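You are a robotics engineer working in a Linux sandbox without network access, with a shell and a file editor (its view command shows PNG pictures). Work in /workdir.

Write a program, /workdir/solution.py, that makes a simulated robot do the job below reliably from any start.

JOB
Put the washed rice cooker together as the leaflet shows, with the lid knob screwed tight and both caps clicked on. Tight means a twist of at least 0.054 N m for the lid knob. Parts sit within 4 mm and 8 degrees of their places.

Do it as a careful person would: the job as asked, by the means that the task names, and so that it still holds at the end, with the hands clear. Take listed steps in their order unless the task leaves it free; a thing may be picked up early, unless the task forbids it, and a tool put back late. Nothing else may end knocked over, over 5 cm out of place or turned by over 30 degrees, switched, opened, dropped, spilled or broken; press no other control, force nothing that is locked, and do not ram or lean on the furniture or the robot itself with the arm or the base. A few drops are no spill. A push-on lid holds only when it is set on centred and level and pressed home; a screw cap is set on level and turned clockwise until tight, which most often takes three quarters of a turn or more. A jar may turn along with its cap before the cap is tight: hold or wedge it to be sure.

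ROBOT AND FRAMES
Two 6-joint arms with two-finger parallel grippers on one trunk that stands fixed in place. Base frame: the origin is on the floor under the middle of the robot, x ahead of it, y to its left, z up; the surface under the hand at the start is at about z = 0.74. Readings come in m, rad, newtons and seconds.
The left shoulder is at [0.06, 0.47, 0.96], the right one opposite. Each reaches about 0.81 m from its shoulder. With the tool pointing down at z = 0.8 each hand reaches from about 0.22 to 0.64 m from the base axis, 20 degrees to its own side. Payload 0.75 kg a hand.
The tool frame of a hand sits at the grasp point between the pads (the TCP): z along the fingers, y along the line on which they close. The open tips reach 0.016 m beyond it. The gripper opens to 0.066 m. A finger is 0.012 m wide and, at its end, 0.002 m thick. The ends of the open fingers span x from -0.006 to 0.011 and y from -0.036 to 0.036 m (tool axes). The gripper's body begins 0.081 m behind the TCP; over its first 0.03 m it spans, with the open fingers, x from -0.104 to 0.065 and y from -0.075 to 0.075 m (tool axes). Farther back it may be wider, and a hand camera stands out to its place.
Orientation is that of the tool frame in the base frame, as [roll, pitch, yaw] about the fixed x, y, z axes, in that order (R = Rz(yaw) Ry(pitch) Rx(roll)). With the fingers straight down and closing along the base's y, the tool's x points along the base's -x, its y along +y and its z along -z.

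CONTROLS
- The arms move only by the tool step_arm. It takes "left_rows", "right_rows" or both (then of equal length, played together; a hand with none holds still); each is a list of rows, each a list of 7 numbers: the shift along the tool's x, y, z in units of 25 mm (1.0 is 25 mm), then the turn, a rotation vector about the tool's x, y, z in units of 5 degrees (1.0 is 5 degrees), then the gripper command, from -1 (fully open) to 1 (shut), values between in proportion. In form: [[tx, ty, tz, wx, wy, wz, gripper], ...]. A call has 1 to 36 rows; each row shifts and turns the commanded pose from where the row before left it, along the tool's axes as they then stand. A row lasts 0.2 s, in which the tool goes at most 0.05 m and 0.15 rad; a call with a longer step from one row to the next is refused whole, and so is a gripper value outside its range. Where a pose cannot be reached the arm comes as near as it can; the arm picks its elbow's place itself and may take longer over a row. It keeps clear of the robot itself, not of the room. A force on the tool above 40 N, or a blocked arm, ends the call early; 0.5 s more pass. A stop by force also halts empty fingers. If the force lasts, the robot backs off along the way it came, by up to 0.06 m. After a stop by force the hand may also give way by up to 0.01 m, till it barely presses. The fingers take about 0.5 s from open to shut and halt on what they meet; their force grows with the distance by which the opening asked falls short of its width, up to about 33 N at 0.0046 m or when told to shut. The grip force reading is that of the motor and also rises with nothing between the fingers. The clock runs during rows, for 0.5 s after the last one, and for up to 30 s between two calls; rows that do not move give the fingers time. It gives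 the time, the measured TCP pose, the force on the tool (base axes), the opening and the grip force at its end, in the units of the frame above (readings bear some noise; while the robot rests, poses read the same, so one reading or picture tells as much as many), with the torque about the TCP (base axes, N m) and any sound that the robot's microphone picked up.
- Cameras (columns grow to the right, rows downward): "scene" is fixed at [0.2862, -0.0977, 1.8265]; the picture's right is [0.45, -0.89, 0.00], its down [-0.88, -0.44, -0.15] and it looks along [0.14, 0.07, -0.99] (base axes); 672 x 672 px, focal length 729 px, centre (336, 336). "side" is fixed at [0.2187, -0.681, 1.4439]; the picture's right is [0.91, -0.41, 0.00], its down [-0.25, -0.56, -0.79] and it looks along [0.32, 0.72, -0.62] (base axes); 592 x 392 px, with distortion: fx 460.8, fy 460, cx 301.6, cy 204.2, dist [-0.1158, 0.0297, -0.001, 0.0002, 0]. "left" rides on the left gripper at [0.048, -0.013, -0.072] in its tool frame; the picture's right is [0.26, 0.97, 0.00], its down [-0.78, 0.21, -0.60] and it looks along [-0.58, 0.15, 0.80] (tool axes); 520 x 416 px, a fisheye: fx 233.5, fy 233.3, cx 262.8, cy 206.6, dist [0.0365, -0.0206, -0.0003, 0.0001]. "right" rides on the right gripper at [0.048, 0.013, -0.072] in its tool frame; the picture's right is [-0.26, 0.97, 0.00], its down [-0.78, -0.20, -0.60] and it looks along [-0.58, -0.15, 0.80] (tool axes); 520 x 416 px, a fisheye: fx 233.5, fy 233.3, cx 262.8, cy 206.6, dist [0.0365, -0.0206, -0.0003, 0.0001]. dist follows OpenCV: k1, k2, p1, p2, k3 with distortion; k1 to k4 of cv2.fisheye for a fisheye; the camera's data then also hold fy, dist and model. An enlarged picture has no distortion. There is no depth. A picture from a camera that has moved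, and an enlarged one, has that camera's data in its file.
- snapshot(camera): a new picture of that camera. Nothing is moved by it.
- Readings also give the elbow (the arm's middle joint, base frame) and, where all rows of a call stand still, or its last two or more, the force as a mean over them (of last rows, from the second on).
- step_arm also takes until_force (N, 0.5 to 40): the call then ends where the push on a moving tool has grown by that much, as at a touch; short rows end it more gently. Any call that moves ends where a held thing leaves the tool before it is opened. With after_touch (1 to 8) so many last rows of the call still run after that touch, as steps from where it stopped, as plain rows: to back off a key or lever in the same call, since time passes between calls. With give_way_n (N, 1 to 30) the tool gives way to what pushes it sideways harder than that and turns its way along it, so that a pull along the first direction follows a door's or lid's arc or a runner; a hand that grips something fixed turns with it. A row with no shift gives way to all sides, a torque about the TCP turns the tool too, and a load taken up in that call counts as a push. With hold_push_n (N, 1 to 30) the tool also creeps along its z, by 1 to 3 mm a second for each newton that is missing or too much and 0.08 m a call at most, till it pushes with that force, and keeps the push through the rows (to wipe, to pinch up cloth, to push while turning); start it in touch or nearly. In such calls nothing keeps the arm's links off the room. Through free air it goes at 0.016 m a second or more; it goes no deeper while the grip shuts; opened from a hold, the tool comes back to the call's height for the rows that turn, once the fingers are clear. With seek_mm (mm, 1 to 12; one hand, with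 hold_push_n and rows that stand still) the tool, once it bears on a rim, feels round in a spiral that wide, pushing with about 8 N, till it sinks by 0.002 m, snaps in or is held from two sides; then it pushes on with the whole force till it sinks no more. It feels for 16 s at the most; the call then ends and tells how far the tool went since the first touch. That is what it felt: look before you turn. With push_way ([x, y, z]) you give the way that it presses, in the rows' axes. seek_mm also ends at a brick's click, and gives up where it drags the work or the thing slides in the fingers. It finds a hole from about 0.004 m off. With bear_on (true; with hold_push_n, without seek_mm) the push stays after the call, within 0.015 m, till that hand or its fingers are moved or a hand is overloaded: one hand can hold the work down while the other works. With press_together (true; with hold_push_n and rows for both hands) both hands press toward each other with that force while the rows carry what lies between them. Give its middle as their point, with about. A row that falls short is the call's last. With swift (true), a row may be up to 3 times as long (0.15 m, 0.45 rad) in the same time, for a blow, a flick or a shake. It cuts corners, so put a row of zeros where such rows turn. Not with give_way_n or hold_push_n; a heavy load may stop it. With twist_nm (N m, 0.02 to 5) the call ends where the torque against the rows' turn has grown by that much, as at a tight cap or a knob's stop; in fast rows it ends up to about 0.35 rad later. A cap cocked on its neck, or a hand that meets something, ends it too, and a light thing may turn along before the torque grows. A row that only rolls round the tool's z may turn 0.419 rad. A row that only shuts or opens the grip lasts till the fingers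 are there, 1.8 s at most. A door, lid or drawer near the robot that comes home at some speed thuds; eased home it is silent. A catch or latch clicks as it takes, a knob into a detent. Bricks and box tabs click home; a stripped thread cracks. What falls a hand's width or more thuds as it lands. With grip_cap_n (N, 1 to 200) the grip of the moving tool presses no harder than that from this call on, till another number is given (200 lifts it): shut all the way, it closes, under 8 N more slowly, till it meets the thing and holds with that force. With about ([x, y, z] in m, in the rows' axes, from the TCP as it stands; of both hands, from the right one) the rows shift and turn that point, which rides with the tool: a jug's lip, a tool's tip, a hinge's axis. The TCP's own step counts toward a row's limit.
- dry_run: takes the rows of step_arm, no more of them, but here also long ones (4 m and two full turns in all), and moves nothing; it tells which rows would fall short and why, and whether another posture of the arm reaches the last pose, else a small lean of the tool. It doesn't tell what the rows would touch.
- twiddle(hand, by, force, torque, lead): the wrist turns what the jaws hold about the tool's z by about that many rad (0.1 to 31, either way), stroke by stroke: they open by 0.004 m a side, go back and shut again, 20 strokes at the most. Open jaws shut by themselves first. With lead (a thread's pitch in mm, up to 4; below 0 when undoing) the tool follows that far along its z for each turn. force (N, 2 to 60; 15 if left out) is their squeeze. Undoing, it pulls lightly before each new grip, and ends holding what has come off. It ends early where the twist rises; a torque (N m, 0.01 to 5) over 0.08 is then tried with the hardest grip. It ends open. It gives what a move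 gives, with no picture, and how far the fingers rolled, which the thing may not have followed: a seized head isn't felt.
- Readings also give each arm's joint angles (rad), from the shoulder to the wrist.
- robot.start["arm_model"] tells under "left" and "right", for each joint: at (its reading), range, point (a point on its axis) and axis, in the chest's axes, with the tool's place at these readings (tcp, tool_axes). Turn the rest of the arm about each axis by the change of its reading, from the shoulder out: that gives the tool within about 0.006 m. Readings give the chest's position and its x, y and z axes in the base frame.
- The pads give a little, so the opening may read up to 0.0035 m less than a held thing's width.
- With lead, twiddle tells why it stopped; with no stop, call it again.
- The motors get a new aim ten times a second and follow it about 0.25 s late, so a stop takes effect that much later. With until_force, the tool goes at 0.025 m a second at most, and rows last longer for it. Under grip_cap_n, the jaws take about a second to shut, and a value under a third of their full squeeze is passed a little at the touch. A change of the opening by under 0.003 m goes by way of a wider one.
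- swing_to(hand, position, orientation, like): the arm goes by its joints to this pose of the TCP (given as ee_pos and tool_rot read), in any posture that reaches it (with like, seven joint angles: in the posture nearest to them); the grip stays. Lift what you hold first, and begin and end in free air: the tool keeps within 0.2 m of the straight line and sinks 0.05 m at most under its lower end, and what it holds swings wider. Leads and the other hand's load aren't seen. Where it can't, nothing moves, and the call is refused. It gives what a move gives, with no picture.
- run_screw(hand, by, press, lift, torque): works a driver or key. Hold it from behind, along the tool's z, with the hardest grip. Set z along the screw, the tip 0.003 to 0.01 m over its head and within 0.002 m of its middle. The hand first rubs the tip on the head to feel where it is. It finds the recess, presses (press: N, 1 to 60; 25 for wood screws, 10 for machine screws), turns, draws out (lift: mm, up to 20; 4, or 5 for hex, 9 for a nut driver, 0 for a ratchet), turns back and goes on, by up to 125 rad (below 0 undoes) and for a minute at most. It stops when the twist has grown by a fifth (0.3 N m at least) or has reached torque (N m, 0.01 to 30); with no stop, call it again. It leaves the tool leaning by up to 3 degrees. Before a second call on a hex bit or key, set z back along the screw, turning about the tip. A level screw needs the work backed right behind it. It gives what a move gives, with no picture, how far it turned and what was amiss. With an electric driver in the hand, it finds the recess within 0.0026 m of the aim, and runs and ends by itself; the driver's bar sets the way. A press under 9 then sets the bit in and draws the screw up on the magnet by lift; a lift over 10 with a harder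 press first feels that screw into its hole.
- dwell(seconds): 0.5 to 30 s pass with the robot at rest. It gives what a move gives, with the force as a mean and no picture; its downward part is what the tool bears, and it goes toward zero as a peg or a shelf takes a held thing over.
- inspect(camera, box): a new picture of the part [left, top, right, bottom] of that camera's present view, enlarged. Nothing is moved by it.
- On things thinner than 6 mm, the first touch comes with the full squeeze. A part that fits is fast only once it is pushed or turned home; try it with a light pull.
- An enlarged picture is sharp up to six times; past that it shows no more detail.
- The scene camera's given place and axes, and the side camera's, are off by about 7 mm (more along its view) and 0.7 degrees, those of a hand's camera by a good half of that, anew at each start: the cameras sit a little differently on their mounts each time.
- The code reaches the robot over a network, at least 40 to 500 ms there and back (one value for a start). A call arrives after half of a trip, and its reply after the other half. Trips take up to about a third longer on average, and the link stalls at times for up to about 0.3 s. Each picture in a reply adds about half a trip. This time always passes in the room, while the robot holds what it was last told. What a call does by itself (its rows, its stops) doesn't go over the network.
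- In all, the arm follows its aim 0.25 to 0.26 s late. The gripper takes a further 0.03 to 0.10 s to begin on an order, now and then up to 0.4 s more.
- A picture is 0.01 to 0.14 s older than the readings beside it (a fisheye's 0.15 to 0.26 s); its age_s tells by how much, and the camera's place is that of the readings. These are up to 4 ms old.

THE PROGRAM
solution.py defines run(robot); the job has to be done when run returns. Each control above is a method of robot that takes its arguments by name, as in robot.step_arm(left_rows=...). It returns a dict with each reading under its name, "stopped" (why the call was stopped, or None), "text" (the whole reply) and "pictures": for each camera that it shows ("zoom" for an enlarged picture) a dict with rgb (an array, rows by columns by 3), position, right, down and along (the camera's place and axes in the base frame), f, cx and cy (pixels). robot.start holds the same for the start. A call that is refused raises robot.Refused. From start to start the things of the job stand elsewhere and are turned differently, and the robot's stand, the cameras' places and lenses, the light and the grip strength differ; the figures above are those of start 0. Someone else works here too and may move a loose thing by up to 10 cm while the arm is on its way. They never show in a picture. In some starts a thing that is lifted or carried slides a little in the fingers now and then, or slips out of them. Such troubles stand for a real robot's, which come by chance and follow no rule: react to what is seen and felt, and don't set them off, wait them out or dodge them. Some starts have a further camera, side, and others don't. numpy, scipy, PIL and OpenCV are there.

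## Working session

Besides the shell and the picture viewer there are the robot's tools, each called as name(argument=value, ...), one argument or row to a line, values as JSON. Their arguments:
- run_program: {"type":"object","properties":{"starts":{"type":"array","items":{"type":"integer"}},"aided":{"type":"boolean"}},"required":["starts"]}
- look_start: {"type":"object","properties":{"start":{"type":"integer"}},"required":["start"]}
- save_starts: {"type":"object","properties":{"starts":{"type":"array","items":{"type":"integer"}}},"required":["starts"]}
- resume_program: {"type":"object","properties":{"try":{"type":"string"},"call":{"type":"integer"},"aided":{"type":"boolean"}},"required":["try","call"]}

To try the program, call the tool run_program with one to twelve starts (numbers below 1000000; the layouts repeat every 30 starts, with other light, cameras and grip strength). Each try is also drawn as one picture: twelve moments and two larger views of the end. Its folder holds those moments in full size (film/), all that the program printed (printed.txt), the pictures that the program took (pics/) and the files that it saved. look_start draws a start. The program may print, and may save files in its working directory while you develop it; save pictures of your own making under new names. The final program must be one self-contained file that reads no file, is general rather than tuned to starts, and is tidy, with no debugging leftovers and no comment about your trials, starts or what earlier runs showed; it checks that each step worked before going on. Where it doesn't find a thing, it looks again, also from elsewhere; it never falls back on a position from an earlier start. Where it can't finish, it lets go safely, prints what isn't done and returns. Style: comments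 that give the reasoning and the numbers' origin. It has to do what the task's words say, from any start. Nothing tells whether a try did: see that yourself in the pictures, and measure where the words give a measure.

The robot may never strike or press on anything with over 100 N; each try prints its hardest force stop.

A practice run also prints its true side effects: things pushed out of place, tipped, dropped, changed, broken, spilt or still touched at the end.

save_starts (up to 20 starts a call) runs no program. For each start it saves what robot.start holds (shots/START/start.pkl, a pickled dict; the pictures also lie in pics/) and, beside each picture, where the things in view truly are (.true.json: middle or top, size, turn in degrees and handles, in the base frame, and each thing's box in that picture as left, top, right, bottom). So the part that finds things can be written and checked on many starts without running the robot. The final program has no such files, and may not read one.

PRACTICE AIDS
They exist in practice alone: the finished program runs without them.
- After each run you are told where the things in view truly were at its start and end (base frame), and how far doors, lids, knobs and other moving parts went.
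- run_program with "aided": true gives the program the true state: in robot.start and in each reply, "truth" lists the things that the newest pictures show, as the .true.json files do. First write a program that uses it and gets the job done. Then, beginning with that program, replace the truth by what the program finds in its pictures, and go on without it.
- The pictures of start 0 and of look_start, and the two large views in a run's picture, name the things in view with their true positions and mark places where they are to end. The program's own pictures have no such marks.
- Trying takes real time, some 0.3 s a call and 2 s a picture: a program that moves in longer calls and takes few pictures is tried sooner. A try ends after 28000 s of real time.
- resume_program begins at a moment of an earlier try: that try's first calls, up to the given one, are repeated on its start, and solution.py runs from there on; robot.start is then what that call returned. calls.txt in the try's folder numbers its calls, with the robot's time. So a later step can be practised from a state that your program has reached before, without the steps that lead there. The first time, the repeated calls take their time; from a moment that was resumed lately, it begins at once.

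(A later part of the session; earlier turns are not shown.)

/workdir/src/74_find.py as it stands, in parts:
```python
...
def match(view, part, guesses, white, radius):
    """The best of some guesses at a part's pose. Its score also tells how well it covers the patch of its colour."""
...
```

run_program(
  starts=[222,225,120,144,145,146,147,148,149],
  aided=true,
)

```text
start 222: the program ran to its end; ended at 2003 s after 975 calls; force stops 0; side effects: none; picture: runs/044_start222/film.png
truly, at the start (base frame, m): inner pot middle [0.536, 0.229, 0.789], turned -90.0 degrees; steam basket middle [0.369, 0.229, 0.768], turned -90.0 degrees; cooker lid middle [0.513, -0.223, 0.769], turned -171.0 degrees; drip cup middle [0.288, 0.076, 0.769], turned -74.0 degrees; paddle holder middle [0.318, -0.178, 0.771], turned -102.0 degrees; rice paddle middle [0.356, -0.272, 0.824], turned -90.0 degrees; lid knob middle [0.273, 0.02, 0.756], turned -42.0 degrees; vent cap middle [0.308, -0.103, 0.757], turned 102.0 degrees; switch cap middle [0.342, 0.134, 0.757], turned -166.0 degrees; rice cooker middle [0.501, 0.015, 0.802], turned -90.0 degrees; walnut board middle [0.451, 0.004, 0.761], turned -90.0 degrees; white cruet middle [0.666, 0.219, 0.778], turned -50.0 degrees; tamari flask middle [0.316, -0.405, 0.756], turned -87.0 degrees; dinner tray middle [0.394, 0.484, 0.749], turned -90.0 degrees; green teacup middle [0.674, 0.139, 0.773], turned -90.0 degrees; mirin flask middle [0.391, -0.405, 0.756], turned -94.0 degrees
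truly, at the end (base frame, m): inner pot middle [0.517, 0.002, 0.834], turned -120.0 degrees; steam basket middle [0.516, 0.002, 0.867], turned 135.0 degrees; cooker lid middle [0.517, 0.002, 0.889], turned -90.0 degrees; drip cup middle [0.518, 0.104, 0.819], turned -92.0 degrees; paddle holder middle [0.512, -0.094, 0.821], turned -90.0 degrees; rice paddle middle [0.512, -0.103, 0.876], turned -90.0 degrees; lid knob middle [0.517, 0.002, 0.908], turned 64.0 degrees; vent cap middle [0.555, 0.002, 0.9], turned 130.0 degrees; switch cap middle [0.418, 0.006, 0.803], turned -91.0 degrees; dinner tray middle [0.394, 0.484, 0.749], turned -90.0 degrees; brown carton back bottom flap middle [0.332, -0.745, 0.751], turned to 0.0 degrees (shut 90.0, open 0.0); brown carton front bottom flap middle [0.332, -0.605, 0.742], turned to 0.0 degrees (shut 90.0, open 0.0); brown carton left bottom flap middle [0.336, -0.575, 0.748], turned to 0.0 degrees (shut 90.0, open 0.0); brown carton back wall middle [0.416, -0.745, 0.751], turned to 178.0 degrees (shut 90.0, open 0.0); brown carton middle [0.416, -0.605, 0.742], turned -90.0 degrees; brown carton left wall middle [0.416, -0.575, 0.748], turned to 2.0 degrees (shut 90.0, open 0.0)
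truly, parts that move: brown carton back bottom flap turns from 90 (shut) to 0 (open) degrees: 0 at the start, 0 to 0 on the way, 0 at the end; brown carton front bottom flap turns from 90 (shut) to 0 (open) degrees: 0 at the start, 0 to 0 on the way, 0 at the end; brown carton left bottom flap turns from 90 (shut) to 0 (open) degrees: 0 at the start, 0 to 0 on the way, 0 at the end; brown carton back wall turns from 90 (shut) to 0 (open) degrees: 178 at the start, 178 to 178 on the way, 178 at the end; brown carton left wall turns from 90 (shut) to 0 (open) degrees: 2 at the start, 2 to 2 on the way, 2 at the end
switch cap: the switch cap did not click.
lid knob: the knob would not come tight with the lid in place.
The rice cooker is put together.

start 225: the program ran to its end; ended at 529 s after 355 calls; force stops 0; side effects: none; picture: runs/044_start225/film.png
truly, at the start (base frame, m): inner pot middle [0.586, 0.279, 0.789], turned -90.0 degrees; steam basket middle [0.419, 0.279, 0.768], turned -90.0 degrees; cooker lid middle [0.64, -0.151, 0.769], turned -84.0 degrees; drip cup middle [0.386, -0.06, 0.769], turned 88.0 degrees; paddle holder middle [0.318, -0.188, 0.761], turned -7.0 degrees; rice paddle middle [0.406, -0.222, 0.824], turned -90.0 degrees; lid knob middle [0.313, 0.106, 0.751], turned 162.0 degrees; vent cap middle [0.439, -0.153, 0.757], turned 2.0 degrees; switch cap middle [0.403, 0.156, 0.757], turned -155.0 degrees; rice cooker middle [0.551, 0.065, 0.802], turned -90.0 degrees; walnut board middle [0.501, 0.054, 0.761], turned -90.0 degrees; tamari flask middle [0.366, -0.355, 0.756], turned -87.0 degrees; mirin flask middle [0.441, -0.355, 0.756], turned -94.0 degrees
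truly, at the end (base frame, m): inner pot middle [0.563, 0.054, 0.834], turned -136.0 degrees; steam basket middle [0.564, 0.054, 0.867], turned -45.0 degrees; cooker lid middle [0.564, 0.054, 0.889], turned -85.0 degrees; drip cup middle [0.566, 0.156, 0.819], turned 90.0 degrees; paddle holder middle [0.318, -0.188, 0.761], turned -7.0 degrees; rice paddle middle [0.406, -0.222, 0.824], turned -90.0 degrees; lid knob middle [0.564, 0.054, 0.911], turned -75.0 degrees; vent cap middle [0.439, -0.153, 0.757], turned 2.0 degrees; switch cap middle [0.468, 0.054, 0.803], turned -90.0 degrees; rice cooker middle [0.551, 0.065, 0.802], turned -90.0 degrees; walnut board middle [0.501, 0.054, 0.761], turned -90.0 degrees; green teacup middle [0.724, 0.189, 0.773], turned -90.0 degrees; white cruet middle [0.716, 0.269, 0.778], turned -50.0 degrees; yellow shaker middle [0.711, 0.339, 0.766], turned -90.0 degrees; brown carton back bottom flap middle [0.382, -0.695, 0.751], turned to 0.0 degrees (shut 90.0, open 0.0); brown carton right bottom flap middle [0.386, -0.725, 0.744], turned to -0.0 degrees (shut 90.0, open 0.0)
truly, parts that move: brown carton back bottom flap turns from 90 (shut) to 0 (open) degrees: 0 at the start, 0 to 0 on the way, 0 at the end; brown carton right bottom flap turns from 90 (shut) to 0 (open) degrees: -0 at the start, -0 to -0 on the way, -0 at the end
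switch cap: the switch cap did not click.

start 120: the program ran to its end; ended at 2139 s after 1214 calls; force stops 0; side effects: none; picture: runs/044_start120/film.png
truly, at the start (base frame, m): inner pot middle [0.536, 0.279, 0.789], turned -90.0 degrees; steam basket middle [0.369, 0.279, 0.768], turned -90.0 degrees; cooker lid middle [0.623, -0.178, 0.768], turned 93.0 degrees; drip cup middle [0.352, 0.161, 0.769], turned 37.0 degrees; paddle holder middle [0.337, -0.057, 0.771], turned 12.0 degrees; rice paddle middle [0.356, -0.222, 0.824], turned -90.0 degrees; lid knob middle [0.262, 0.022, 0.755], turned 96.0 degrees; vent cap middle [0.406, -0.237, 0.757], turned -154.0 degrees; switch cap middle [0.265, 0.226, 0.748], turned -109.0 degrees; rice cooker middle [0.501, 0.065, 0.802], turned -90.0 degrees; walnut board middle [0.451, 0.054, 0.761], turned -90.0 degrees; tamari flask middle [0.316, -0.355, 0.756], turned -87.0 degrees; mirin flask middle [0.391, -0.355, 0.756], turned -94.0 degrees
truly, at the end (base frame, m): inner pot middle [0.519, 0.055, 0.834], turned -51.0 degrees; steam basket middle [0.518, 0.054, 0.867], turned -51.0 degrees; cooker lid middle [0.518, 0.054, 0.889], turned -95.0 degrees; drip cup middle [0.523, 0.153, 0.819], turned -93.0 degrees; paddle holder middle [0.512, -0.043, 0.821], turned -95.0 degrees; rice paddle middle [0.511, -0.051, 0.876], turned 85.0 degrees; lid knob middle [0.518, 0.054, 0.908], turned -139.0 degrees; vent cap middle [0.556, 0.05, 0.9], turned -111.0 degrees; switch cap middle [0.42, 0.059, 0.803], turned -91.0 degrees; tamari flask middle [0.316, -0.355, 0.756], turned -87.0 degrees; brown carton left bottom flap middle [0.336, -0.525, 0.748], turned to 0.0 degrees (shut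 90.0, open 0.0); dinner tray middle [0.394, 0.534, 0.749], turned -90.0 degrees; mirin flask middle [0.391, -0.355, 0.756], turned -94.0 degrees; brown carton front bottom flap middle [0.332, -0.555, 0.742], turned to 0.0 degrees (shut 90.0, open 0.0); brown carton left wall middle [0.416, -0.525, 0.748], turned to 2.0 degrees (shut 90.0, open 0.0); brown carton middle [0.416, -0.555, 0.742], turned -90.0 degrees
truly, parts that move: brown carton left bottom flap turns from 90 (shut) to 0 (open) degrees: 0 at the start, 0 to 0 on the way, 0 at the end; brown carton front bottom flap turns from 90 (shut) to 0 (open) degrees: 0 at the start, 0 to 0 on the way, 0 at the end; brown carton left wall turns from 90 (shut) to 0 (open) degrees: 2 at the start, 2 to 2 on the way, 2 at the end
switch cap: the switch cap is not where it should be.
switch cap: the switch cap stays on top.
switch cap: the switch cap did not click.
switch cap: the switch cap did not click.
switch cap: the switch cap did not click.
lid knob: something is in the way.
lid knob: the arm fell short.
The rice cooker is put together.

start 144: the program ran to its end; ended at 1730 s after 1096 calls; force stops 0; side effects: none; picture: runs/044_start144/film.png
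truly, at the start (base frame, m): inner pot middle [0.576, 0.292, 0.789], turned -179.0 degrees; steam basket middle [0.419, 0.279, 0.768], turned -90.0 degrees; cooker lid middle [0.677, -0.153, 0.767], turned 9.0 degrees; drip cup middle [0.4, 0.084, 0.769], turned 147.0 degrees; paddle holder middle [0.313, -0.208, 0.761], turned -175.0 degrees; rice paddle middle [0.406, -0.222, 0.824], turned -90.0 degrees; lid knob middle [0.317, -0.132, 0.751], turned 28.0 degrees; vent cap middle [0.313, 0.172, 0.747], turned 139.0 degrees; switch cap middle [0.432, 0.012, 0.757], turned -97.0 degrees; walnut board middle [0.501, 0.054, 0.761], turned -90.0 degrees; rice cooker middle [0.551, 0.065, 0.802], turned -90.0 degrees; tamari flask middle [0.366, -0.355, 0.756], turned -87.0 degrees; mirin flask middle [0.441, -0.355, 0.756], turned -94.0 degrees; starch packet middle [0.521, -0.353, 0.758], turned -85.0 degrees; sesame tin middle [0.606, -0.31, 0.759], turned -82.0 degrees; ginger tin middle [0.611, -0.39, 0.76], turned -102.0 degrees
truly, at the end (base frame, m): inner pot middle [0.569, 0.052, 0.834], turned 89.0 degrees; steam basket middle [0.569, 0.051, 0.867], turned 151.0 degrees; cooker lid middle [0.57, 0.05, 0.889], turned -91.0 degrees; drip cup middle [0.571, 0.154, 0.819], turned 88.0 degrees; paddle holder middle [0.565, -0.044, 0.821], turned -92.0 degrees; rice paddle middle [0.563, -0.054, 0.876], turned -92.0 degrees; lid knob middle [0.57, 0.05, 0.908], turned 13.0 degrees; vent cap middle [0.608, 0.049, 0.9], turned -11.0 degrees; switch cap middle [0.471, 0.056, 0.803], turned -89.0 degrees; tamari flask middle [0.366, -0.355, 0.756], turned -87.0 degrees; brown carton left bottom flap middle [0.386, -0.525, 0.748], turned to 0.0 degrees (shut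 90.0, open 0.0); brown carton front bottom flap middle [0.382, -0.555, 0.742], turned to 0.0 degrees (shut 90.0, open 0.0); dinner tray middle [0.444, 0.534, 0.749], turned -90.0 degrees; mirin flask middle [0.441, -0.355, 0.756], turned -94.0 degrees; brown carton left wall middle [0.466, -0.525, 0.748], turned to 2.0 degrees (shut 90.0, open 0.0); brown carton middle [0.466, -0.555, 0.742], turned -90.0 degrees
truly, parts that move: brown carton left bottom flap turns from 90 (shut) to 0 (open) degrees: 0 at the start, 0 to 0 on the way, 0 at the end; brown carton front bottom flap turns from 90 (shut) to 0 (open) degrees: 0 at the start, 0 to 0 on the way, 0 at the end; brown carton left wall turns from 90 (shut) to 0 (open) degrees: 2 at the start, 2 to 2 on the way, 2 at the end
switch cap: the switch cap did not click.
switch cap: the switch cap did not click.
switch cap: the switch cap did not click.
switch cap: the switch cap did not click.
switch cap: the switch cap did not click.
drip cup: the drip cup is not where it should be.
inner pot: stopped in row 8 (left hand): the held thing left the tool; the commanded pose is now the measured one.
Not done: switch cap.

start 145: the program ran to its end; ended at 1285 s after 728 calls; force stops 0; side effects: none; picture: runs/044_start145/film.png
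truly, at the start (base frame, m): inner pot middle [0.586, 0.279, 0.789], turned -90.0 degrees; steam basket middle [0.373, 0.284, 0.768], turned 62.0 degrees; cooker lid middle [0.574, -0.141, 0.769], turned -171.0 degrees; drip cup middle [0.324, -0.091, 0.765], turned -88.0 degrees; paddle holder middle [0.416, -0.074, 0.771], turned 79.0 degrees; rice paddle middle [0.406, -0.222, 0.824], turned -90.0 degrees; lid knob middle [0.326, -0.189, 0.757], turned -169.0 degrees; vent cap middle [0.46, -0.241, 0.757], turned 32.0 degrees; switch cap middle [0.34, 0.048, 0.757], turned -89.0 degrees; walnut board middle [0.501, 0.054, 0.761], turned -90.0 degrees; rice cooker middle [0.551, 0.065, 0.802], turned -90.0 degrees; tamari flask middle [0.366, -0.355, 0.756], turned -87.0 degrees; mirin flask middle [0.441, -0.355, 0.756], turned -94.0 degrees; starch packet middle [0.521, -0.353, 0.758], turned -85.0 degrees; sesame tin middle [0.606, -0.31, 0.759], turned -82.0 degrees
truly, at the end (base frame, m): inner pot middle [0.568, 0.054, 0.834], turned -89.0 degrees; steam basket middle [0.567, 0.053, 0.867], turned 90.0 degrees; cooker lid middle [0.567, 0.054, 0.889], turned -93.0 degrees; drip cup middle [0.567, 0.154, 0.819], turned -90.0 degrees; paddle holder middle [0.567, -0.043, 0.821], turned -90.0 degrees; rice paddle middle [0.567, -0.051, 0.876], turned 90.0 degrees; lid knob middle [0.567, 0.054, 0.908], turned -109.0 degrees; vent cap middle [0.605, 0.052, 0.9], turned 73.0 degrees; switch cap middle [0.469, 0.054, 0.803], turned -90.0 degrees; tamari flask middle [0.366, -0.355, 0.756], turned -87.0 degrees; brown carton left bottom flap middle [0.386, -0.525, 0.748], turned to 0.0 degrees (shut 90.0, open 0.0); brown carton front bottom flap middle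 [0.382, -0.555, 0.742], turned to 0.0 degrees (shut 90.0, open 0.0); dinner tray middle [0.444, 0.534, 0.749], turned -90.0 degrees; mirin flask middle [0.441, -0.355, 0.756], turned -94.0 degrees; brown carton left wall middle [0.466, -0.525, 0.748], turned to 2.0 degrees (shut 90.0, open 0.0); brown carton middle [0.466, -0.555, 0.742], turned -90.0 degrees
truly, parts that move: brown carton left bottom flap turns from 90 (shut) to 0 (open) degrees: 0 at the start, 0 to 0 on the way, 0 at the end; brown carton front bottom flap turns from 90 (shut) to 0 (open) degrees: 0 at the start, 0 to 0 on the way, 0 at the end; brown carton left wall turns from 90 (shut) to 0 (open) degrees: 2 at the start, 2 to 2 on the way, 2 at the end
The rice cooker is put together.

start 146: the program ran to its end; ended at 1538 s after 772 calls; force stops 0; side effects: none; picture: runs/044_start146/film.png
truly, at the start (base frame, m): inner pot middle [0.586, 0.279, 0.789], turned -90.0 degrees; steam basket middle [0.419, 0.279, 0.768], turned -90.0 degrees; cooker lid middle [0.61, -0.15, 0.769], turned 80.0 degrees; drip cup middle [0.4, -0.001, 0.769], turned 124.0 degrees; paddle holder middle [0.335, -0.152, 0.771], turned -34.0 degrees; rice paddle middle [0.406, -0.222, 0.824], turned -90.0 degrees; lid knob middle [0.322, 0.095, 0.756], turned -73.0 degrees; vent cap middle [0.326, -0.027, 0.751], turned 156.0 degrees; switch cap middle [0.395, -0.182, 0.757], turned 74.0 degrees; tamari flask middle [0.366, -0.355, 0.756], turned -87.0 degrees; mirin flask middle [0.441, -0.355, 0.756], turned -94.0 degrees; starch packet middle [0.521, -0.353, 0.758], turned -85.0 degrees; sesame tin middle [0.606, -0.31, 0.759], turned -82.0 degrees; rice cooker middle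 [0.551, 0.065, 0.802], turned -90.0 degrees; walnut board middle [0.501, 0.054, 0.761], turned -90.0 degrees; ginger tin middle [0.611, -0.39, 0.76], turned -102.0 degrees
truly, at the end (base frame, m): inner pot middle [0.569, 0.053, 0.834], turned 180.0 degrees; steam basket middle [0.568, 0.053, 0.867], turned -90.0 degrees; cooker lid middle [0.567, 0.053, 0.889], turned -89.0 degrees; drip cup middle [0.568, 0.156, 0.819], turned 90.0 degrees; paddle holder middle [0.566, -0.043, 0.821], turned -90.0 degrees; rice paddle middle [0.567, -0.05, 0.876], turned -90.0 degrees; lid knob middle [0.567, 0.053, 0.908], turned 49.0 degrees; vent cap middle [0.605, 0.054, 0.9], turned -162.0 degrees; switch cap middle [0.469, 0.054, 0.803], turned -89.0 degrees; tamari flask middle [0.366, -0.355, 0.756], turned -87.0 degrees; brown carton left bottom flap middle [0.386, -0.525, 0.748], turned to 0.0 degrees (shut 90.0, open 0.0); dinner tray middle [0.444, 0.534, 0.749], turned -90.0 degrees; brown carton front bottom flap middle [0.382, -0.555, 0.742], turned to 0.0 degrees (shut 90.0, open 0.0); mirin flask middle [0.441, -0.355, 0.756], turned -94.0 degrees; brown carton left wall middle [0.466, -0.525, 0.748], turned to 2.0 degrees (shut 90.0, open 0.0); brown carton middle [0.466, -0.555, 0.742], turned -90.0 degrees
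truly, parts that move: brown carton left bottom flap turns from 90 (shut) to 0 (open) degrees: 0 at the start, 0 to 0 on the way, 0 at the end; brown carton front bottom flap turns from 90 (shut) to 0 (open) degrees: 0 at the start, 0 to 0 on the way, 0 at the end; brown carton left wall turns from 90 (shut) to 0 (open) degrees: 2 at the start, 2 to 2 on the way, 2 at the end; brown carton left top flap turns from 90 (shut) to 0 (open) degrees: 0 at the start, 0 to 0 on the way, 0 at the end
The rice cooker is put together.

start 147: the program ran to its end; ended at 1162 s after 734 calls; force stops 0; side effects: none; picture: runs/044_start147/film.png
truly, at the start (base frame, m): inner pot middle [0.586, 0.279, 0.789], turned -90.0 degrees; steam basket middle [0.371, 0.271, 0.768], turned -14.0 degrees; cooker lid middle [0.604, -0.148, 0.769], turned -81.0 degrees; drip cup middle [0.443, -0.082, 0.769], turned -161.0 degrees; paddle holder middle [0.364, -0.118, 0.771], turned 111.0 degrees; rice paddle middle [0.406, -0.222, 0.824], turned -90.0 degrees; lid knob middle [0.313, 0.0, 0.751], turned 66.0 degrees; vent cap middle [0.321, -0.047, 0.747], turned 114.0 degrees; switch cap middle [0.497, -0.107, 0.757], turned -39.0 degrees; tamari flask middle [0.366, -0.355, 0.756], turned -87.0 degrees; rice cooker middle [0.551, 0.065, 0.802], turned -90.0 degrees; walnut board middle [0.501, 0.054, 0.761], turned -90.0 degrees; mirin flask middle [0.441, -0.355, 0.756], turned -94.0 degrees; starch packet middle [0.521, -0.353, 0.758], turned -85.0 degrees; sesame tin middle [0.606, -0.31, 0.759], turned -82.0 degrees
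truly, at the end (base frame, m): inner pot middle [0.568, 0.052, 0.834], turned -78.0 degrees; steam basket middle [0.568, 0.052, 0.867], turned -108.0 degrees; cooker lid middle [0.567, 0.053, 0.889], turned -92.0 degrees; drip cup middle [0.566, 0.155, 0.819], turned -90.0 degrees; paddle holder middle [0.567, -0.043, 0.821], turned -90.0 degrees; rice paddle middle [0.568, -0.05, 0.876], turned 90.0 degrees; lid knob middle [0.567, 0.053, 0.908], turned 50.0 degrees; vent cap middle [0.605, 0.052, 0.9], turned -6.0 degrees; switch cap middle [0.469, 0.054, 0.803], turned 91.0 degrees; tamari flask middle [0.366, -0.355, 0.756], turned -87.0 degrees; brown carton left bottom flap middle [0.386, -0.525, 0.748], turned to 0.0 degrees (shut 90.0, open 0.0); brown carton front bottom flap middle [0.382, -0.555, 0.742], turned to 0.0 degrees (shut 90.0, open 0.0); dinner tray middle [0.444, 0.534, 0.749], turned -90.0 degrees; mirin flask middle [0.441, -0.355, 0.756], turned -94.0 degrees; brown carton left wall middle [0.466, -0.525, 0.748], turned to 2.0 degrees (shut 90.0, open 0.0); brown carton middle [0.466, -0.555, 0.742], turned -90.0 degrees
truly, parts that move: brown carton left bottom flap turns from 90 (shut) to 0 (open) degrees: 0 at the start, 0 to 0 on the way, 0 at the end; brown carton front bottom flap turns from 90 (shut) to 0 (open) degrees: 0 at the start, 0 to 0 on the way, 0 at the end; brown carton left wall turns from 90 (shut) to 0 (open) degrees: 2 at the start, 2 to 2 on the way, 2 at the end
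The rice cooker is put together.

start 148: the program ran to its end; ended at 1129 s after 721 calls; force stops 0; side effects: none; picture: runs/044_start148/film.png
truly, at the start (base frame, m): inner pot middle [0.586, 0.279, 0.789], turned -90.0 degrees; steam basket middle [0.419, 0.279, 0.768], turned -90.0 degrees; cooker lid middle [0.553, -0.19, 0.769], turned 176.0 degrees; drip cup middle [0.317, -0.088, 0.764], turned -74.0 degrees; paddle holder middle [0.406, -0.154, 0.771], turned -64.0 degrees; rice paddle middle [0.406, -0.222, 0.824], turned -90.0 degrees; lid knob middle [0.421, 0.068, 0.761], turned -153.0 degrees; vent cap middle [0.485, -0.077, 0.757], turned 88.0 degrees; switch cap middle [0.351, -0.239, 0.757], turned 163.0 degrees; tamari flask middle [0.366, -0.355, 0.756], turned -87.0 degrees; mirin flask middle [0.441, -0.355, 0.756], turned -94.0 degrees; walnut board middle [0.501, 0.054, 0.761], turned -90.0 degrees; rice cooker middle [0.551, 0.065, 0.802], turned -90.0 degrees; starch packet middle [0.521, -0.353, 0.758], turned -85.0 degrees; sesame tin middle [0.606, -0.31, 0.759], turned -82.0 degrees; ginger tin middle [0.611, -0.39, 0.76], turned -102.0 degrees
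truly, at the end (base frame, m): inner pot middle [0.567, 0.056, 0.834], turned -88.0 degrees; steam basket middle [0.566, 0.055, 0.867], turned -171.0 degrees; cooker lid middle [0.566, 0.053, 0.889], turned -92.0 degrees; drip cup middle [0.567, 0.156, 0.819], turned -90.0 degrees; paddle holder middle [0.567, -0.043, 0.821], turned -90.0 degrees; rice paddle middle [0.567, -0.051, 0.876], turned 90.0 degrees; lid knob middle [0.566, 0.053, 0.908], turned 162.0 degrees; vent cap middle [0.604, 0.052, 0.9], turned 119.0 degrees; switch cap middle [0.469, 0.055, 0.803], turned 90.0 degrees; tamari flask middle [0.366, -0.355, 0.756], turned -87.0 degrees; brown carton left bottom flap middle [0.386, -0.525, 0.748], turned to 0.0 degrees (shut 90.0, open 0.0); brown carton front bottom flap middle [0.382, -0.555, 0.742], turned to 0.0 degrees (shut 90.0, open 0.0); dinner tray middle [0.444, 0.534, 0.749], turned -90.0 degrees; mirin flask middle [0.441, -0.355, 0.756], turned -94.0 degrees; brown carton left wall middle [0.466, -0.525, 0.748], turned to 2.0 degrees (shut 90.0, open 0.0); brown carton middle [0.466, -0.555, 0.742], turned -90.0 degrees
truly, parts that move: brown carton left bottom flap turns from 90 (shut) to 0 (open) degrees: 0 at the start, 0 to 0 on the way, 0 at the end; brown carton front bottom flap turns from 90 (shut) to 0 (open) degrees: 0 at the start, 0 to 0 on the way, 0 at the end; brown carton left wall turns from 90 (shut) to 0 (open) degrees: 2 at the start, 2 to 2 on the way, 2 at the end
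The rice cooker is put together.

start 149: the program ran to its end; ended at 1394 s after 748 calls; force stops 0; side effects: none; picture: runs/044_start149/film.png
truly, at the start (base frame, m): inner pot middle [0.536, 0.229, 0.789], turned -90.0 degrees; steam basket middle [0.385, 0.227, 0.768], turned 0.0 degrees; cooker lid middle [0.572, -0.216, 0.769], turned 129.0 degrees; drip cup middle [0.36, 0.122, 0.769], turned 153.0 degrees; paddle holder middle [0.434, -0.324, 0.765], turned 100.0 degrees; rice paddle middle [0.356, -0.272, 0.824], turned -90.0 degrees; lid knob middle [0.396, -0.233, 0.761], turned -157.0 degrees; vent cap middle [0.448, -0.244, 0.757], turned 47.0 degrees; switch cap middle [0.35, 0.044, 0.757], turned 30.0 degrees; rice cooker middle [0.501, 0.015, 0.802], turned -90.0 degrees; walnut board middle [0.451, 0.004, 0.761], turned -90.0 degrees; mirin flask middle [0.391, -0.405, 0.756], turned -94.0 degrees; starch packet middle [0.471, -0.403, 0.758], turned -85.0 degrees; sesame tin middle [0.556, -0.36, 0.759], turned -82.0 degrees; tamari flask middle [0.316, -0.405, 0.756], turned -87.0 degrees; ginger tin middle [0.561, -0.44, 0.76], turned -102.0 degrees
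truly, at the end (base frame, m): inner pot middle [0.518, 0.002, 0.834], turned -54.0 degrees; steam basket middle [0.516, 0.004, 0.867], turned 5.0 degrees; cooker lid middle [0.516, 0.002, 0.889], turned -92.0 degrees; drip cup middle [0.519, 0.103, 0.819], turned 89.0 degrees; paddle holder middle [0.514, -0.094, 0.821], turned -90.0 degrees; rice paddle middle [0.513, -0.102, 0.876], turned -90.0 degrees; lid knob middle [0.516, 0.002, 0.908], turned -57.0 degrees; vent cap middle [0.554, 0.001, 0.9], turned 76.0 degrees; switch cap middle [0.419, 0.004, 0.802], turned 87.0 degrees; tamari flask middle [0.316, -0.405, 0.756], turned -87.0 degrees; mirin flask middle [0.391, -0.405, 0.756], turned -94.0 degrees; dinner tray middle [0.394, 0.484, 0.749], turned -90.0 degrees; brown carton left bottom flap middle [0.336, -0.575, 0.748], turned to 0.0 degrees (shut 90.0, open 0.0); starch packet middle [0.471, -0.403, 0.758], turned -85.0 degrees; brown carton left wall middle [0.416, -0.575, 0.748], turned to 2.0 degrees (shut 90.0, open 0.0); brown carton front bottom flap middle [0.332, -0.605, 0.742], turned to 0.0 degrees (shut 90.0, open 0.0)
truly, parts that move: brown carton left bottom flap turns from 90 (shut) to 0 (open) degrees: 0 at the start, 0 to 0 on the way, 0 at the end; brown carton left wall turns from 90 (shut) to 0 (open) degrees: 2 at the start, 2 to 2 on the way, 2 at the end; brown carton front bottom flap turns from 90 (shut) to 0 (open) degrees: 0 at the start, 0 to 0 on the way, 0 at the end; brown carton left top flap turns from 90 (shut) to 0 (open) degrees: 0 at the start, 0 to 0 on the way, 0 at the end
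paddle: the paddle is not where it should be.
The rice cooker is put together.
```

```bash
cd /workdir; tail -30 runs/044_start225/notes.txt | cut -c1-220; grep -n "press\|push \|snap\|TROUBLE\|=====\|cooker\|left\|tipping" runs/044_start144/notes.txt | sed -n 1,110p | cut -c1-170
```

```text
    self.fasten(part)
    ~~~~~~~~~~~^^^^^^
  File "solution.py", line 2142, in fasten
    self.screw()
    ~~~~~~~~~~^^
  File "solution.py", line 2106, in screw
    self.sight_lid()
    ~~~~~~~~~~~~~~^^
  File "solution.py", line 2097, in sight_lid
    super().sight_lid()
    ~~~~~~~~~~~~~~~~~^^
  File "solution.py", line 1713, in sight_lid
    close = sight(self.look_from(knob.centre, 0.6 * Z).close_view(knob.centre, 0.06))
  File "solution.py", line 1707, in sight
    return find_turn(view, centred, vent, cap.shape if capped else vent_shape())
  File "solution.py", line 1726, in find_turn
    worth = [view.strength(*view.edges(shape, p @ place)[2:], 1.5).sum() for p in poses]
             ~~~~~~~~~~~~~^^^^^^^^^^^^^^^^^^^^^^^^^^^^^^^^^^^^^^^^
  File "solution.py", line 356, in strength
    by_x, by_y = (sample(s, pixels) for s in self.slopes(blur))
    ^^^^^^^^^^
  File "solution.py", line 356, in <genexpr>
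    by_x, by_y = (sample(s, pixels) for s in self.slopes(blur))
                  ~~~~~~^^^^^^^^^^^
  File "solution.py", line 329, in sample
    flat = np.ascontiguousarray(pixels.reshape(len(pixels), -1, 2), np.float32)
                                ~~~~~~~~~~~~~~^^^^^^^^^^^^^^^^^^^^
ValueError: cannot reshape array of size 0 into shape (0,newaxis,2)

[355 710s] end
1:[4 12s] find cooker 0.51 [562.3  89.3 760.4  19.9   0.5  -2.6]
2:[9 19s] left fingers 0.7990612760836804 [-6.7 -0.   1.7 -3.6 -7.1 -6.3] 64
3:[11 23s] left look [ 0.6  0.2  1.5  0.   0.9 -0. ] None
4:[14 28s] left look [ 1.2  0.8  0.9 -0.8  1.5  2. ] (np.float64(0.46), array([ -6.3, -25.2,  -9.6,  73.6,  63. , -63.1]))
5:[17 38s] left look [ 0.2  0.8  0.8  0.8  1.5 -1.6] (np.float64(0.46), array([  7.7,   1.6,   3.1, -15.9, -52.2,   2.7]))
6:[20 46s] left look [ 0.9  0.7  0.8 -0.4  1.4 -2.8] (np.float64(0.47), array([-0.2,  0.3, -0.2,  1.8, -5. ,  4.3]))
7:[24 58s] left look [0.4 0.7 0.9 0.4 1.4 2.8] (np.float64(0.5), array([ 0.1, -0.1, -0.1, -0.3, -1.7,  0.3]))
8:[27 65s] left look [ 1.1  0.2  1.8 -1.   0.8  2. ] (np.float64(0.43), array([-0.4,  0.6, -0.6,  0.3,  1.9,  2.2]))
55:[89 226s] cooker 0.58 [-0.  -0.  -0.  -0.  -0.  -0.1]
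57:[90 227s] ===== switch cap Lw26:14@-6>15@0
63:[105 251s] base cooker 0.36 516 [ 0.2 -0.1 -0.6  0.6 -2.1  1.9]
73:[119 273s] tipping 0.44/0.3 0.25/0.0 0.15/5.2 0.18/8.8 0.10/15.3
74:[119 273s] left [-0.5  0.1  1.2]
77:[124 286s] cooker 0.58 [-0.1  0.  -0.  -0.  -0.  -1.6]
78:[124 286s] press Lw0:75@14>75@14
79:[132 299s] push 4 [-0.2 -0.2 -1.   2.9 -8.3  8.8]
81:[133 301s] push 7 [-1.1  0.8 -0.7 -0.3  1.1 16.5]
83:[134 303s] push 10 [-1.   0.1  1.  -3.2 -2.6 15.9]
85:[135 305s] push 13 [-1.3  0.4  1.8  0.4 -4.   8.2]
87:[136 307s] push 16 [  0.4   0.4   4.7  -4.6 -10.3   2.8]
89:[137 309s] push 19 [-0.2 -0.2  7.6 -7.3 -9.   5.3]
91:[138 314s] TROUBLE the switch cap did not click
92:[142 321s] cooker 0.59 [ 0.1 -0.  -0.  -0.  -0.  -1.7]
99:[150 333s] ===== switch cap Lw26:14@2>15@0
105:[164 353s] base cooker 0.36 534 [ 0.2 -0.3 -0.5  0.  -1.2  1.6]
112:[174 367s] tipping 0.45/0.3 0.26/0.2 0.14/4.8 0.19/8.8 0.12/14.2
113:[174 367s] left [0.2 0.3 0.8]
116:[179 379s] cooker 0.59 [ 0.1 -0.  -0.  -0.  -0.  -1.6]
117:[179 379s] press Lw0:75@14>75@14
118:[185 392s] push 4 [-0.3 -0.5 -0.9 -4.1 -9.4  8.7]
120:[186 394s] push 7 [-0.9 -0.  -0.8 -6.4 -2.  12.2]
122:[187 396s] push 10 [-0.9 -0.3 -0.5 -1.  -0.8 10.6]
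124:[188 398s] push 13 [-1.3 -1.   0.7 -1.6 -2.7  8.6]
126:[189 400s] push 16 [  0.8  -0.5   4.6  -2.2 -10.7   4.5]
128:[190 402s] push 19 [  0.3  -0.6   7.7  -2.8 -12.7   6.7]
130:[191 408s] TROUBLE the switch cap did not click
131:[195 416s] cooker 0.59 [ 0.2 -0.  -0.  -0.  -0.  -1.3]
138:[203 432s] ===== switch cap Lw26:14@3>15@0
144:[217 459s] base cooker 0.4 483 [ 0.4 -0.1 -0.5 -0.2 -2.8  1.1]
151:[227 479s] tipping 0.28/1.7 0.45/1.7 0.22/5.1 0.18/10.8 0.08/14.6
152:[227 479s] left [0.2 0.  0.8]
155:[232 490s] cooker 0.59 [ 0.2  0.  -0.  -0.  -0.  -2.7]
156:[232 491s] press Lw0:75@14>75@14
157:[240 509s] push 4 [ 0.6  0.6 -0.9 -7.   0.3  0.2]
159:[241 511s] push 7 [-0.7  0.2 -0.6 -4.3  6.9  3.1]
161:[242 514s] push 10 [-1.9 -0.2  0.5 -4.2  5.8  2. ]
163:[243 516s] push 13 [  0.3   0.1   3.6 -11.1  -2.2   0.8]
165:[244 518s] push 16 [ 0.5 -0.1  4.7 -7.6 -1.8 -0.6]
167:[245 520s] push 19 [-0.1 -0.2  7.9 -4.6 -0.3  1.1]
169:[246 526s] TROUBLE the switch cap did not click
170:[250 535s] cooker 0.59 [ 0.3  0.  -0.  -0.  -0.  -2.5]
177:[258 550s] ===== switch cap Lw26:14@4>15@0
183:[276 585s] base cooker 0.4 432 [ 0.5 -0.2 -0.4 -0.1 -3.3 -1. ]
194:[289 615s] tipping 0.26/0.8 0.39/2.0 0.19/5.7 0.18/9.6 0.10/14.2
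195:[289 615s] left [2.8 0.5 8.4]
197:[297 633s] base cooker 0.38 543 [ 0.6 -0.2 -0.2 -0.7 -3.1  1.6]
207:[314 662s] tipping 0.44/0.3 0.28/0.1 0.15/4.7 0.19/8.8 0.12/14.9
208:[314 662s] left [-0.   0.3  1.2]
211:[319 672s] cooker 0.58 [ 0.5  0.  -0.  -0.  -0.  -4.3]
212:[319 673s] press Lw0:75@14>75@14
213:[325 684s] push 4 [-0.6 -0.3 -0.8 -2.7  1.6  1.1]
215:[326 686s] push 7 [-0.8 -0.1 -0.6 -2.7  1.6  3.1]
217:[327 687s] push 10 [-1.5  0.6  0.2 -1.5  2.4  6. ]
219:[328 689s] push 13 [-1.7  0.9  1.2 -6.3  4.1  2.6]
221:[329 691s] push 16 [  0.6   0.9   4.4 -11.3  -3.2   1.2]
223:[330 693s] push 19 [ 0.7 -0.3  8.4 -7.9 -3.8 -0.1]
225:[331 703s] TROUBLE the switch cap did not click
226:[335 709s] cooker 0.58 [ 0.7  0.1 -0.  -0.  -0.  -4.3]
233:[343 724s] ===== switch cap Lw26:14@4>15@0
239:[362 757s] base cooker 0.39 521 [ 0.3  0.  -0.5  0.1 -2.   1.1]
248:[372 775s] tipping 0.21/3.8 0.25/4.8 0.34/4.0 0.37/8.2 0.21/12.3
249:[372 775s] left [-3.4  0.9  7.9]
251:[376 785s] base cooker 0.38 508 [ 0.6 -0.3 -0.5 -0.3 -3.3  1. ]
261:[389 806s] tipping 0.26/0.6 0.46/3.1 0.23/3.2 0.14/7.9 0.11/16.5
262:[389 806s] left [-0.2  0.5  0.9]
265:[394 814s] cooker 0.58 [ 0.8  0.  -0.  -0.  -0.  -4.3]
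266:[394 815s] press Lw0:75@14>75@14
267:[400 822s] push 4 [-0.2 -0.3 -0.8 -3.5 -1.4  6.1]
269:[401 824s] push 7 [-0.3 -0.2 -0.6 -3.4 -0.4  6.1]
271:[402 825s] push 10 [-1.  -0.3  0.1 -3.1  1.5  7.2]
273:[403 827s] push 13 [-0.9  0.1  1.6 -2.2 -2.6  4.9]
275:[404 829s] push 16 [-0.6  0.1  3.3 -2.3 -3.6  3.9]
277:[405 831s] push 19 [-0.3 -0.   7.7 -6.4 -3.1  4.6]
279:[406 836s] TROUBLE the switch cap did not click
283:[410 842s] cooker 0.59 [ 1.   0.  -0.  -0.  -0.  -3.4]
285:[411 843s] ===== drip cup Lw40:14@-32>15@-90
287:[413 846s] TROUBLE the drip cup is not where it should be
288:[417 850s] cooker 0.59 [ 1.   0.  -0.  -0.  -0.  -3.4]
291:[419 853s] ===== drip cup Lw40:15@-34>15@-90
298:[435 880s] base cooker 0.42 581 [ 0.  -0.2 -0.8  0.7  0.1  0.4]
309:[446 898s] tipping 0.41/0.6 0.41/0.6 0.20/4.7 0.11/9.5 0.09/12.6
310:[446 898s] left [-0.6  0.4  0.1]
317:[451 909s] cooker 0.55 [ 1.  -0.  -0.  -0.  -0.  -3.7]
319:[452 910s] ===== inner pot Lw7:11@-59>12@-45
324:[463 928s]    >> stopped in row 8 (left hand): the held thing left the tool; the commanded pose is now the measured one stopped in row 8 (left hand): the held thing l
325:[463 928s] TROUBLE stopped in row 8 (left hand): the held thing left the tool; the commanded pose is now the measured one
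326:[467 934s] cooker 0.55 [ 1.  -0.  -0.  -0.  -0.  -3.7]
328:[469 936s] ===== inner pot Lw7:12@59>12@-30
334:[482 963s] base cooker 0.47 546 [ 0.4 -0.2 -0.1 -0.6 -2.   4.7]
352:[509 1015s] cooker 0.55 [ 1.1 -0.1 -0.  -0.  -0.  -3.4]
354:[510 1016s] ===== steam basket Lw16:30@30>30@-45
374:[546 1085s] cooker 0.55 [ 1.1 -0.1 -0.  -0.   0.  -3.5]
376:[547 1087s] ===== lid Rw5:36@30>45@-30 Lw5:37@-30>37@-72
390:[575 1126s] ===== lid Lw5:37@-29>37@-72
407:[608 1190s]    truth lid cooker li [566.  54. 889.] y-89.0 t0; rice cook [552.  65. 802.] y-90.0 t0;
409:[610 1194s] cooker 0.56 [ 1.1 -0.1 -0.   0.   0.  -3.5]
411:[611 1196s] ===== lid knob Lw32:37@-30>37@-42
425:[641 1244s] left [-0.2 -0.3 -0.5]
429:[646 1255s] strokes left 4 -82.5 lean 50.0
430:[654 1271s] push pad [  1.4  -1.5 166.9] w 30.2 gf 30 F [-0.3 -1.9 10.7] M [14. 17. 19.]
```

```bash
cd /workdir; for r in runs/04[2-4]_start*; do echo $r; grep "] press\|] push [0-9]\|snap\|did not click" $r/notes.txt | cut -c1-90 | awk '{printf "%s | ", $0} END {print ""}' | sed -e 's/\[[0-9]* [0-9]*s\]//g' -e 's/  */ /g' | python3 -c "
import sys,re
s=sys.stdin.read()
out=[]
for t in s.split('|'):
    t=t.strip()
    m=re.match(r'push (\d+) \[\s*(\S+)\s+(\S+)\s+(\S+)',t)
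    if m: out.append(f'{m[1]}:{m[2]}/{m[4]}')
    elif t.startswith('press'): out.append('\n   '+t.split('>')[0][6:])
    elif 'snap' in t: out.append('SNAP')
    elif 'did not' in t: out.append('FAIL')
print(' '.join(out))"; done
```

```text
runs/042_start101

   Lw0:15@0 4:1.1/-0.4 SNAP 7:0.2/1.1 
   Lw0:60@-88 4:0.7/0.1 7:0.6/0.3 10:0.2/1.5 SNAP 13:-1./2.
runs/042_start103

   Lw0:15@0 4:0.3/-0.3 7:1./1.2 SNAP 10:0.2/2.6 
   Lw0:60@-87 4:0.4/0.4 7:0.1/0.7 10:-0.3/1.3 SNAP 13:-0.6/1.8
runs/042_start222

   Lw0:15@0 4:1.2/-0.6 7:0.7/-0.4 10:-0./0. SNAP 13:2.9/4.1
runs/042_start225

runs/042_start233
SNAP 
   Lw0:60@-89 4:-0./-0.1 7:-0.4/0.4 10:-0.1/0.9 SNAP 13:-0.4/1.4
runs/042_start92

   Lw0:15@0 4:0.7/-0.4 7:0.6/-0. SNAP 10:1./3.5 
   Rw0:60@20 4:0.3/1. 7:-0.2/1.4 10:-0.6/1.9 13:-0.8/2.1 16:-0.3/2.3 SNAP 19:0.6/2.5
runs/042_start98

   Lw0:60@-14 4:-0.1/-1.6 7:-1.9/0.3 10:-1.4/3.7 13:2.5/7.1 SNAP SNAP
runs/043_start134

   Lw0:15@0 4:2./1.4 7:1.9/1.6 SNAP 10:0.3/3.7 
   Rw0:60@8 4:-0.2/1.3 7:-0.6/1.6 10:-0.7/1.8 SNAP 13:-0.8/2.9
runs/043_start136

   Lw0:15@0 4:0./-0.2 7:-0.2/0.1 10:-0.5/0.3 SNAP 13:1./3.7 
   Lw0:60@-88 4:-0./0.8 7:-0.6/0.9 10:-0.1/1.3 13:0.7/1.9 16:0.4/2.1 SNAP 19:-1.4/2.2
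runs/043_start137

   Lw0:15@0 4:0.3/-0.4 7:-0.3/-0.3 10:-0.6/0.5 SNAP 13:1.7/4.1 
   Lw0:60@-18 4:0.1/0.2 7:-0.9/0.3 SNAP 10:-0.9/1.6
runs/043_start138

   Lw0:15@-2 4:0.2/-0.7 7:0.2/-0.3 10:0.4/0.5 SNAP 13:0.6/2.8 
   Lw0:15@-34 4:0.1/1.4 7:-0.4/1.9 SNAP 10:-0.5/2.7
runs/043_start139

   Lw0:15@0 4:0.2/-0.2 7:0.1/-0.4 10:-0.8/-0.3 SNAP 13:0.6/4.1 
   Lw0:60@-74 4:0.7/1. 7:0.7/1.4 10:-0.7/1.9 13:-0.3/2. 16:0.3/2.1 SNAP 19:-1./2.5
runs/043_start140

   Lw0:15@0 4:0./-0. 7:0.1/0.4 10:-0.4/1.3 SNAP 13:4.2/7.9 
   Lw0:60@-90 4:0.4/0.4 7:0.3/1. 10:0.2/1.6 13:0.4/1.8 16:-0./1.9 SNAP 19:-2./2.
runs/043_start141

   Lw0:15@0 4:-0./0.1 7:-0.2/0.3 10:-0.1/0.9 SNAP 13:0.9/5.6 
   Lw0:60@16 4:-0.4/0.7 7:-1.4/0.8 10:-0.7/1.4 SNAP 13:-0.2/1.8
runs/043_start142

   Lw0:15@0 4:2./2.1 7:1.5/2.1 10:0.2/2.3 SNAP 13:0.8/5.1 SNAP
runs/043_start222

   Lw0:15@0 4:0.3/-0.8 7:0./-0.9 SNAP 10:2.2/3.1
runs/043_start225

   Lw0:15@0 4:0./-0.7 7:-0.5/-0.5 10:-0.7/0.7 SNAP 13:0.3/2.7
runs/044_start120

   Lw0:75@14 4:0.7/-0.8 7:-1.6/0. 10:-1.8/0.4 13:-1.9/1.1 16:0.3/4.3 19:1.1/6.5 FAIL 
   Lw0:75@13 4:0.1/0.3 7:0.1/1.2 10:-0./1.7 13:-0.2/2. 16:-0.4/2.1 19:-0.8/2.1 22:-0.7/2.2 FAIL 
   Lw0:75@12 4:-0.3/-1. 7:-0.4/-0.7 10:-1.4/0.4 13:-1.3/1.8 16:0.4/3.6 19:0.2/7.6 FAIL 
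   Lw0:75@11 4:-0.4/-0.7 7:-1.8/0.1 10:-1.4/1.4 13:-0.6/3.1 16:0./7.1 SNAP 
   Lw0:75@-92 4:-1.1/1. 7:-0.2/1.1 10:0.6/1.9 13:0.4/2.4 SNAP 16:0.2/2.5
runs/044_start144

   Lw0:75@14 4:-0.2/-1. 7:-1.1/-0.7 10:-1./1. 13:-1.3/1.8 16:0.4/4.7 19:-0.2/7.6 FAIL 
   Lw0:75@14 4:-0.3/-0.9 7:-0.9/-0.8 10:-0.9/-0.5 13:-1.3/0.7 16:0.8/4.6 19:0.3/7.7 FAIL 
   Lw0:75@14 4:0.6/-0.9 7:-0.7/-0.6 10:-1.9/0.5 13:0.3/3.6 16:0.5/4.7 19:-0.1/7.9 FAIL 
   Lw0:75@14 4:-0.6/-0.8 7:-0.8/-0.6 10:-1.5/0.2 13:-1.7/1.2 16:0.6/4.4 19:0.7/8.4 FAIL 
   Lw0:75@14 4:-0.2/-0.8 7:-0.3/-0.6 10:-1./0.1 13:-0.9/1.6 16:-0.6/3.3 19:-0.3/7.7 FAIL 
   Lw0:75@14 4:-0.1/1.3 7:-0.5/1.5 10:-0.5/1.9 13:-0.1/2.5 SNAP 16:-0.6/3.
runs/044_start145

   Lw0:75@0 4:0.5/-0.6 7:-1.4/0.3 10:-1.2/1.3 13:0.5/6.5 SNAP 
   Lw0:75@0 4:0.4/0.7 7:0./1.1 10:-0.7/1.4 13:-0.6/2. SNAP 16:-0.6/2.5
runs/044_start146

   Lw0:75@0 4:-1.4/-0.5 7:-1.1/-0.1 10:-0.7/0.7 13:-0.6/1.6 16:0.8/9.3 SNAP 
   Lw0:75@12 4:-0.6/-1.1 7:-0.5/1.3 10:-0.7/1.9 13:-0.6/2.8 SNAP 16:0.4/2.9
runs/044_start147

   Lw0:75@0 4:0.4/-1. 7:-1.1/-0.7 10:-2.2/0.3 13:-0.8/1.6 16:1.1/8.4 SNAP 
   Lw0:75@17 4:-0.1/0.5 7:-0.5/1.6 10:-0.8/2. 13:-0.7/2.4 SNAP 16:0.1/3.1
runs/044_start148

   Lw0:75@0 4:-0./-0.4 7:-2.2/-0.4 10:-1.9/0.5 13:-0.5/2.6 16:1./9.5 SNAP 
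   Lw0:75@-6 4:0.1/1.5 7:-0.9/1.6 10:-0.9/2.5 13:-0.8/2.7 16:-0.9/2.8 19:-1.2/2.9 SNAP 22:-0.5/3.2
runs/044_start149

   Rw0:75@0 4:-0.3/-0.4 7:-0.7/0.3 10:-1.3/0.7 13:1.3/3.9 16:-1./6.5 SNAP 
   Rw0:75@-11 4:0.3/1.3 7:0./1.5 10:-0.2/2.4 13:-0.3/2.8 SNAP 16:-0.6/3.1
runs/044_start222

   Lw0:75@0 4:-0.2/-0.5 7:-1.6/0.3 10:-1.1/1.2 13:1.7/5.4 16:0.5/8.7 FAIL 
   Lw0:75@0 4:0.1/-0.5 7:-2.8/0.1 10:-1.1/3.4 13:-0.5/4.8 16:0.5/7.8 SNAP 
   Rw0:75@101 4:-0.1/1.4 7:-0.3/1.8 10:-0.2/2.6 13:-0.2/2.8 SNAP 16:-0.3/3.1
runs/044_start225

   Lw0:75@0 4:-0.3/-0.4 7:-2.3/0.2 10:-2.3/0.6 13:0.4/4.8 16:1.5/9.3 FAIL 
   Lw0:75@0 4:-0.4/-0.4 7:-1./0. 10:-1.1/2.9 13:-0.1/5. 16:1./8.4 SNAP
```

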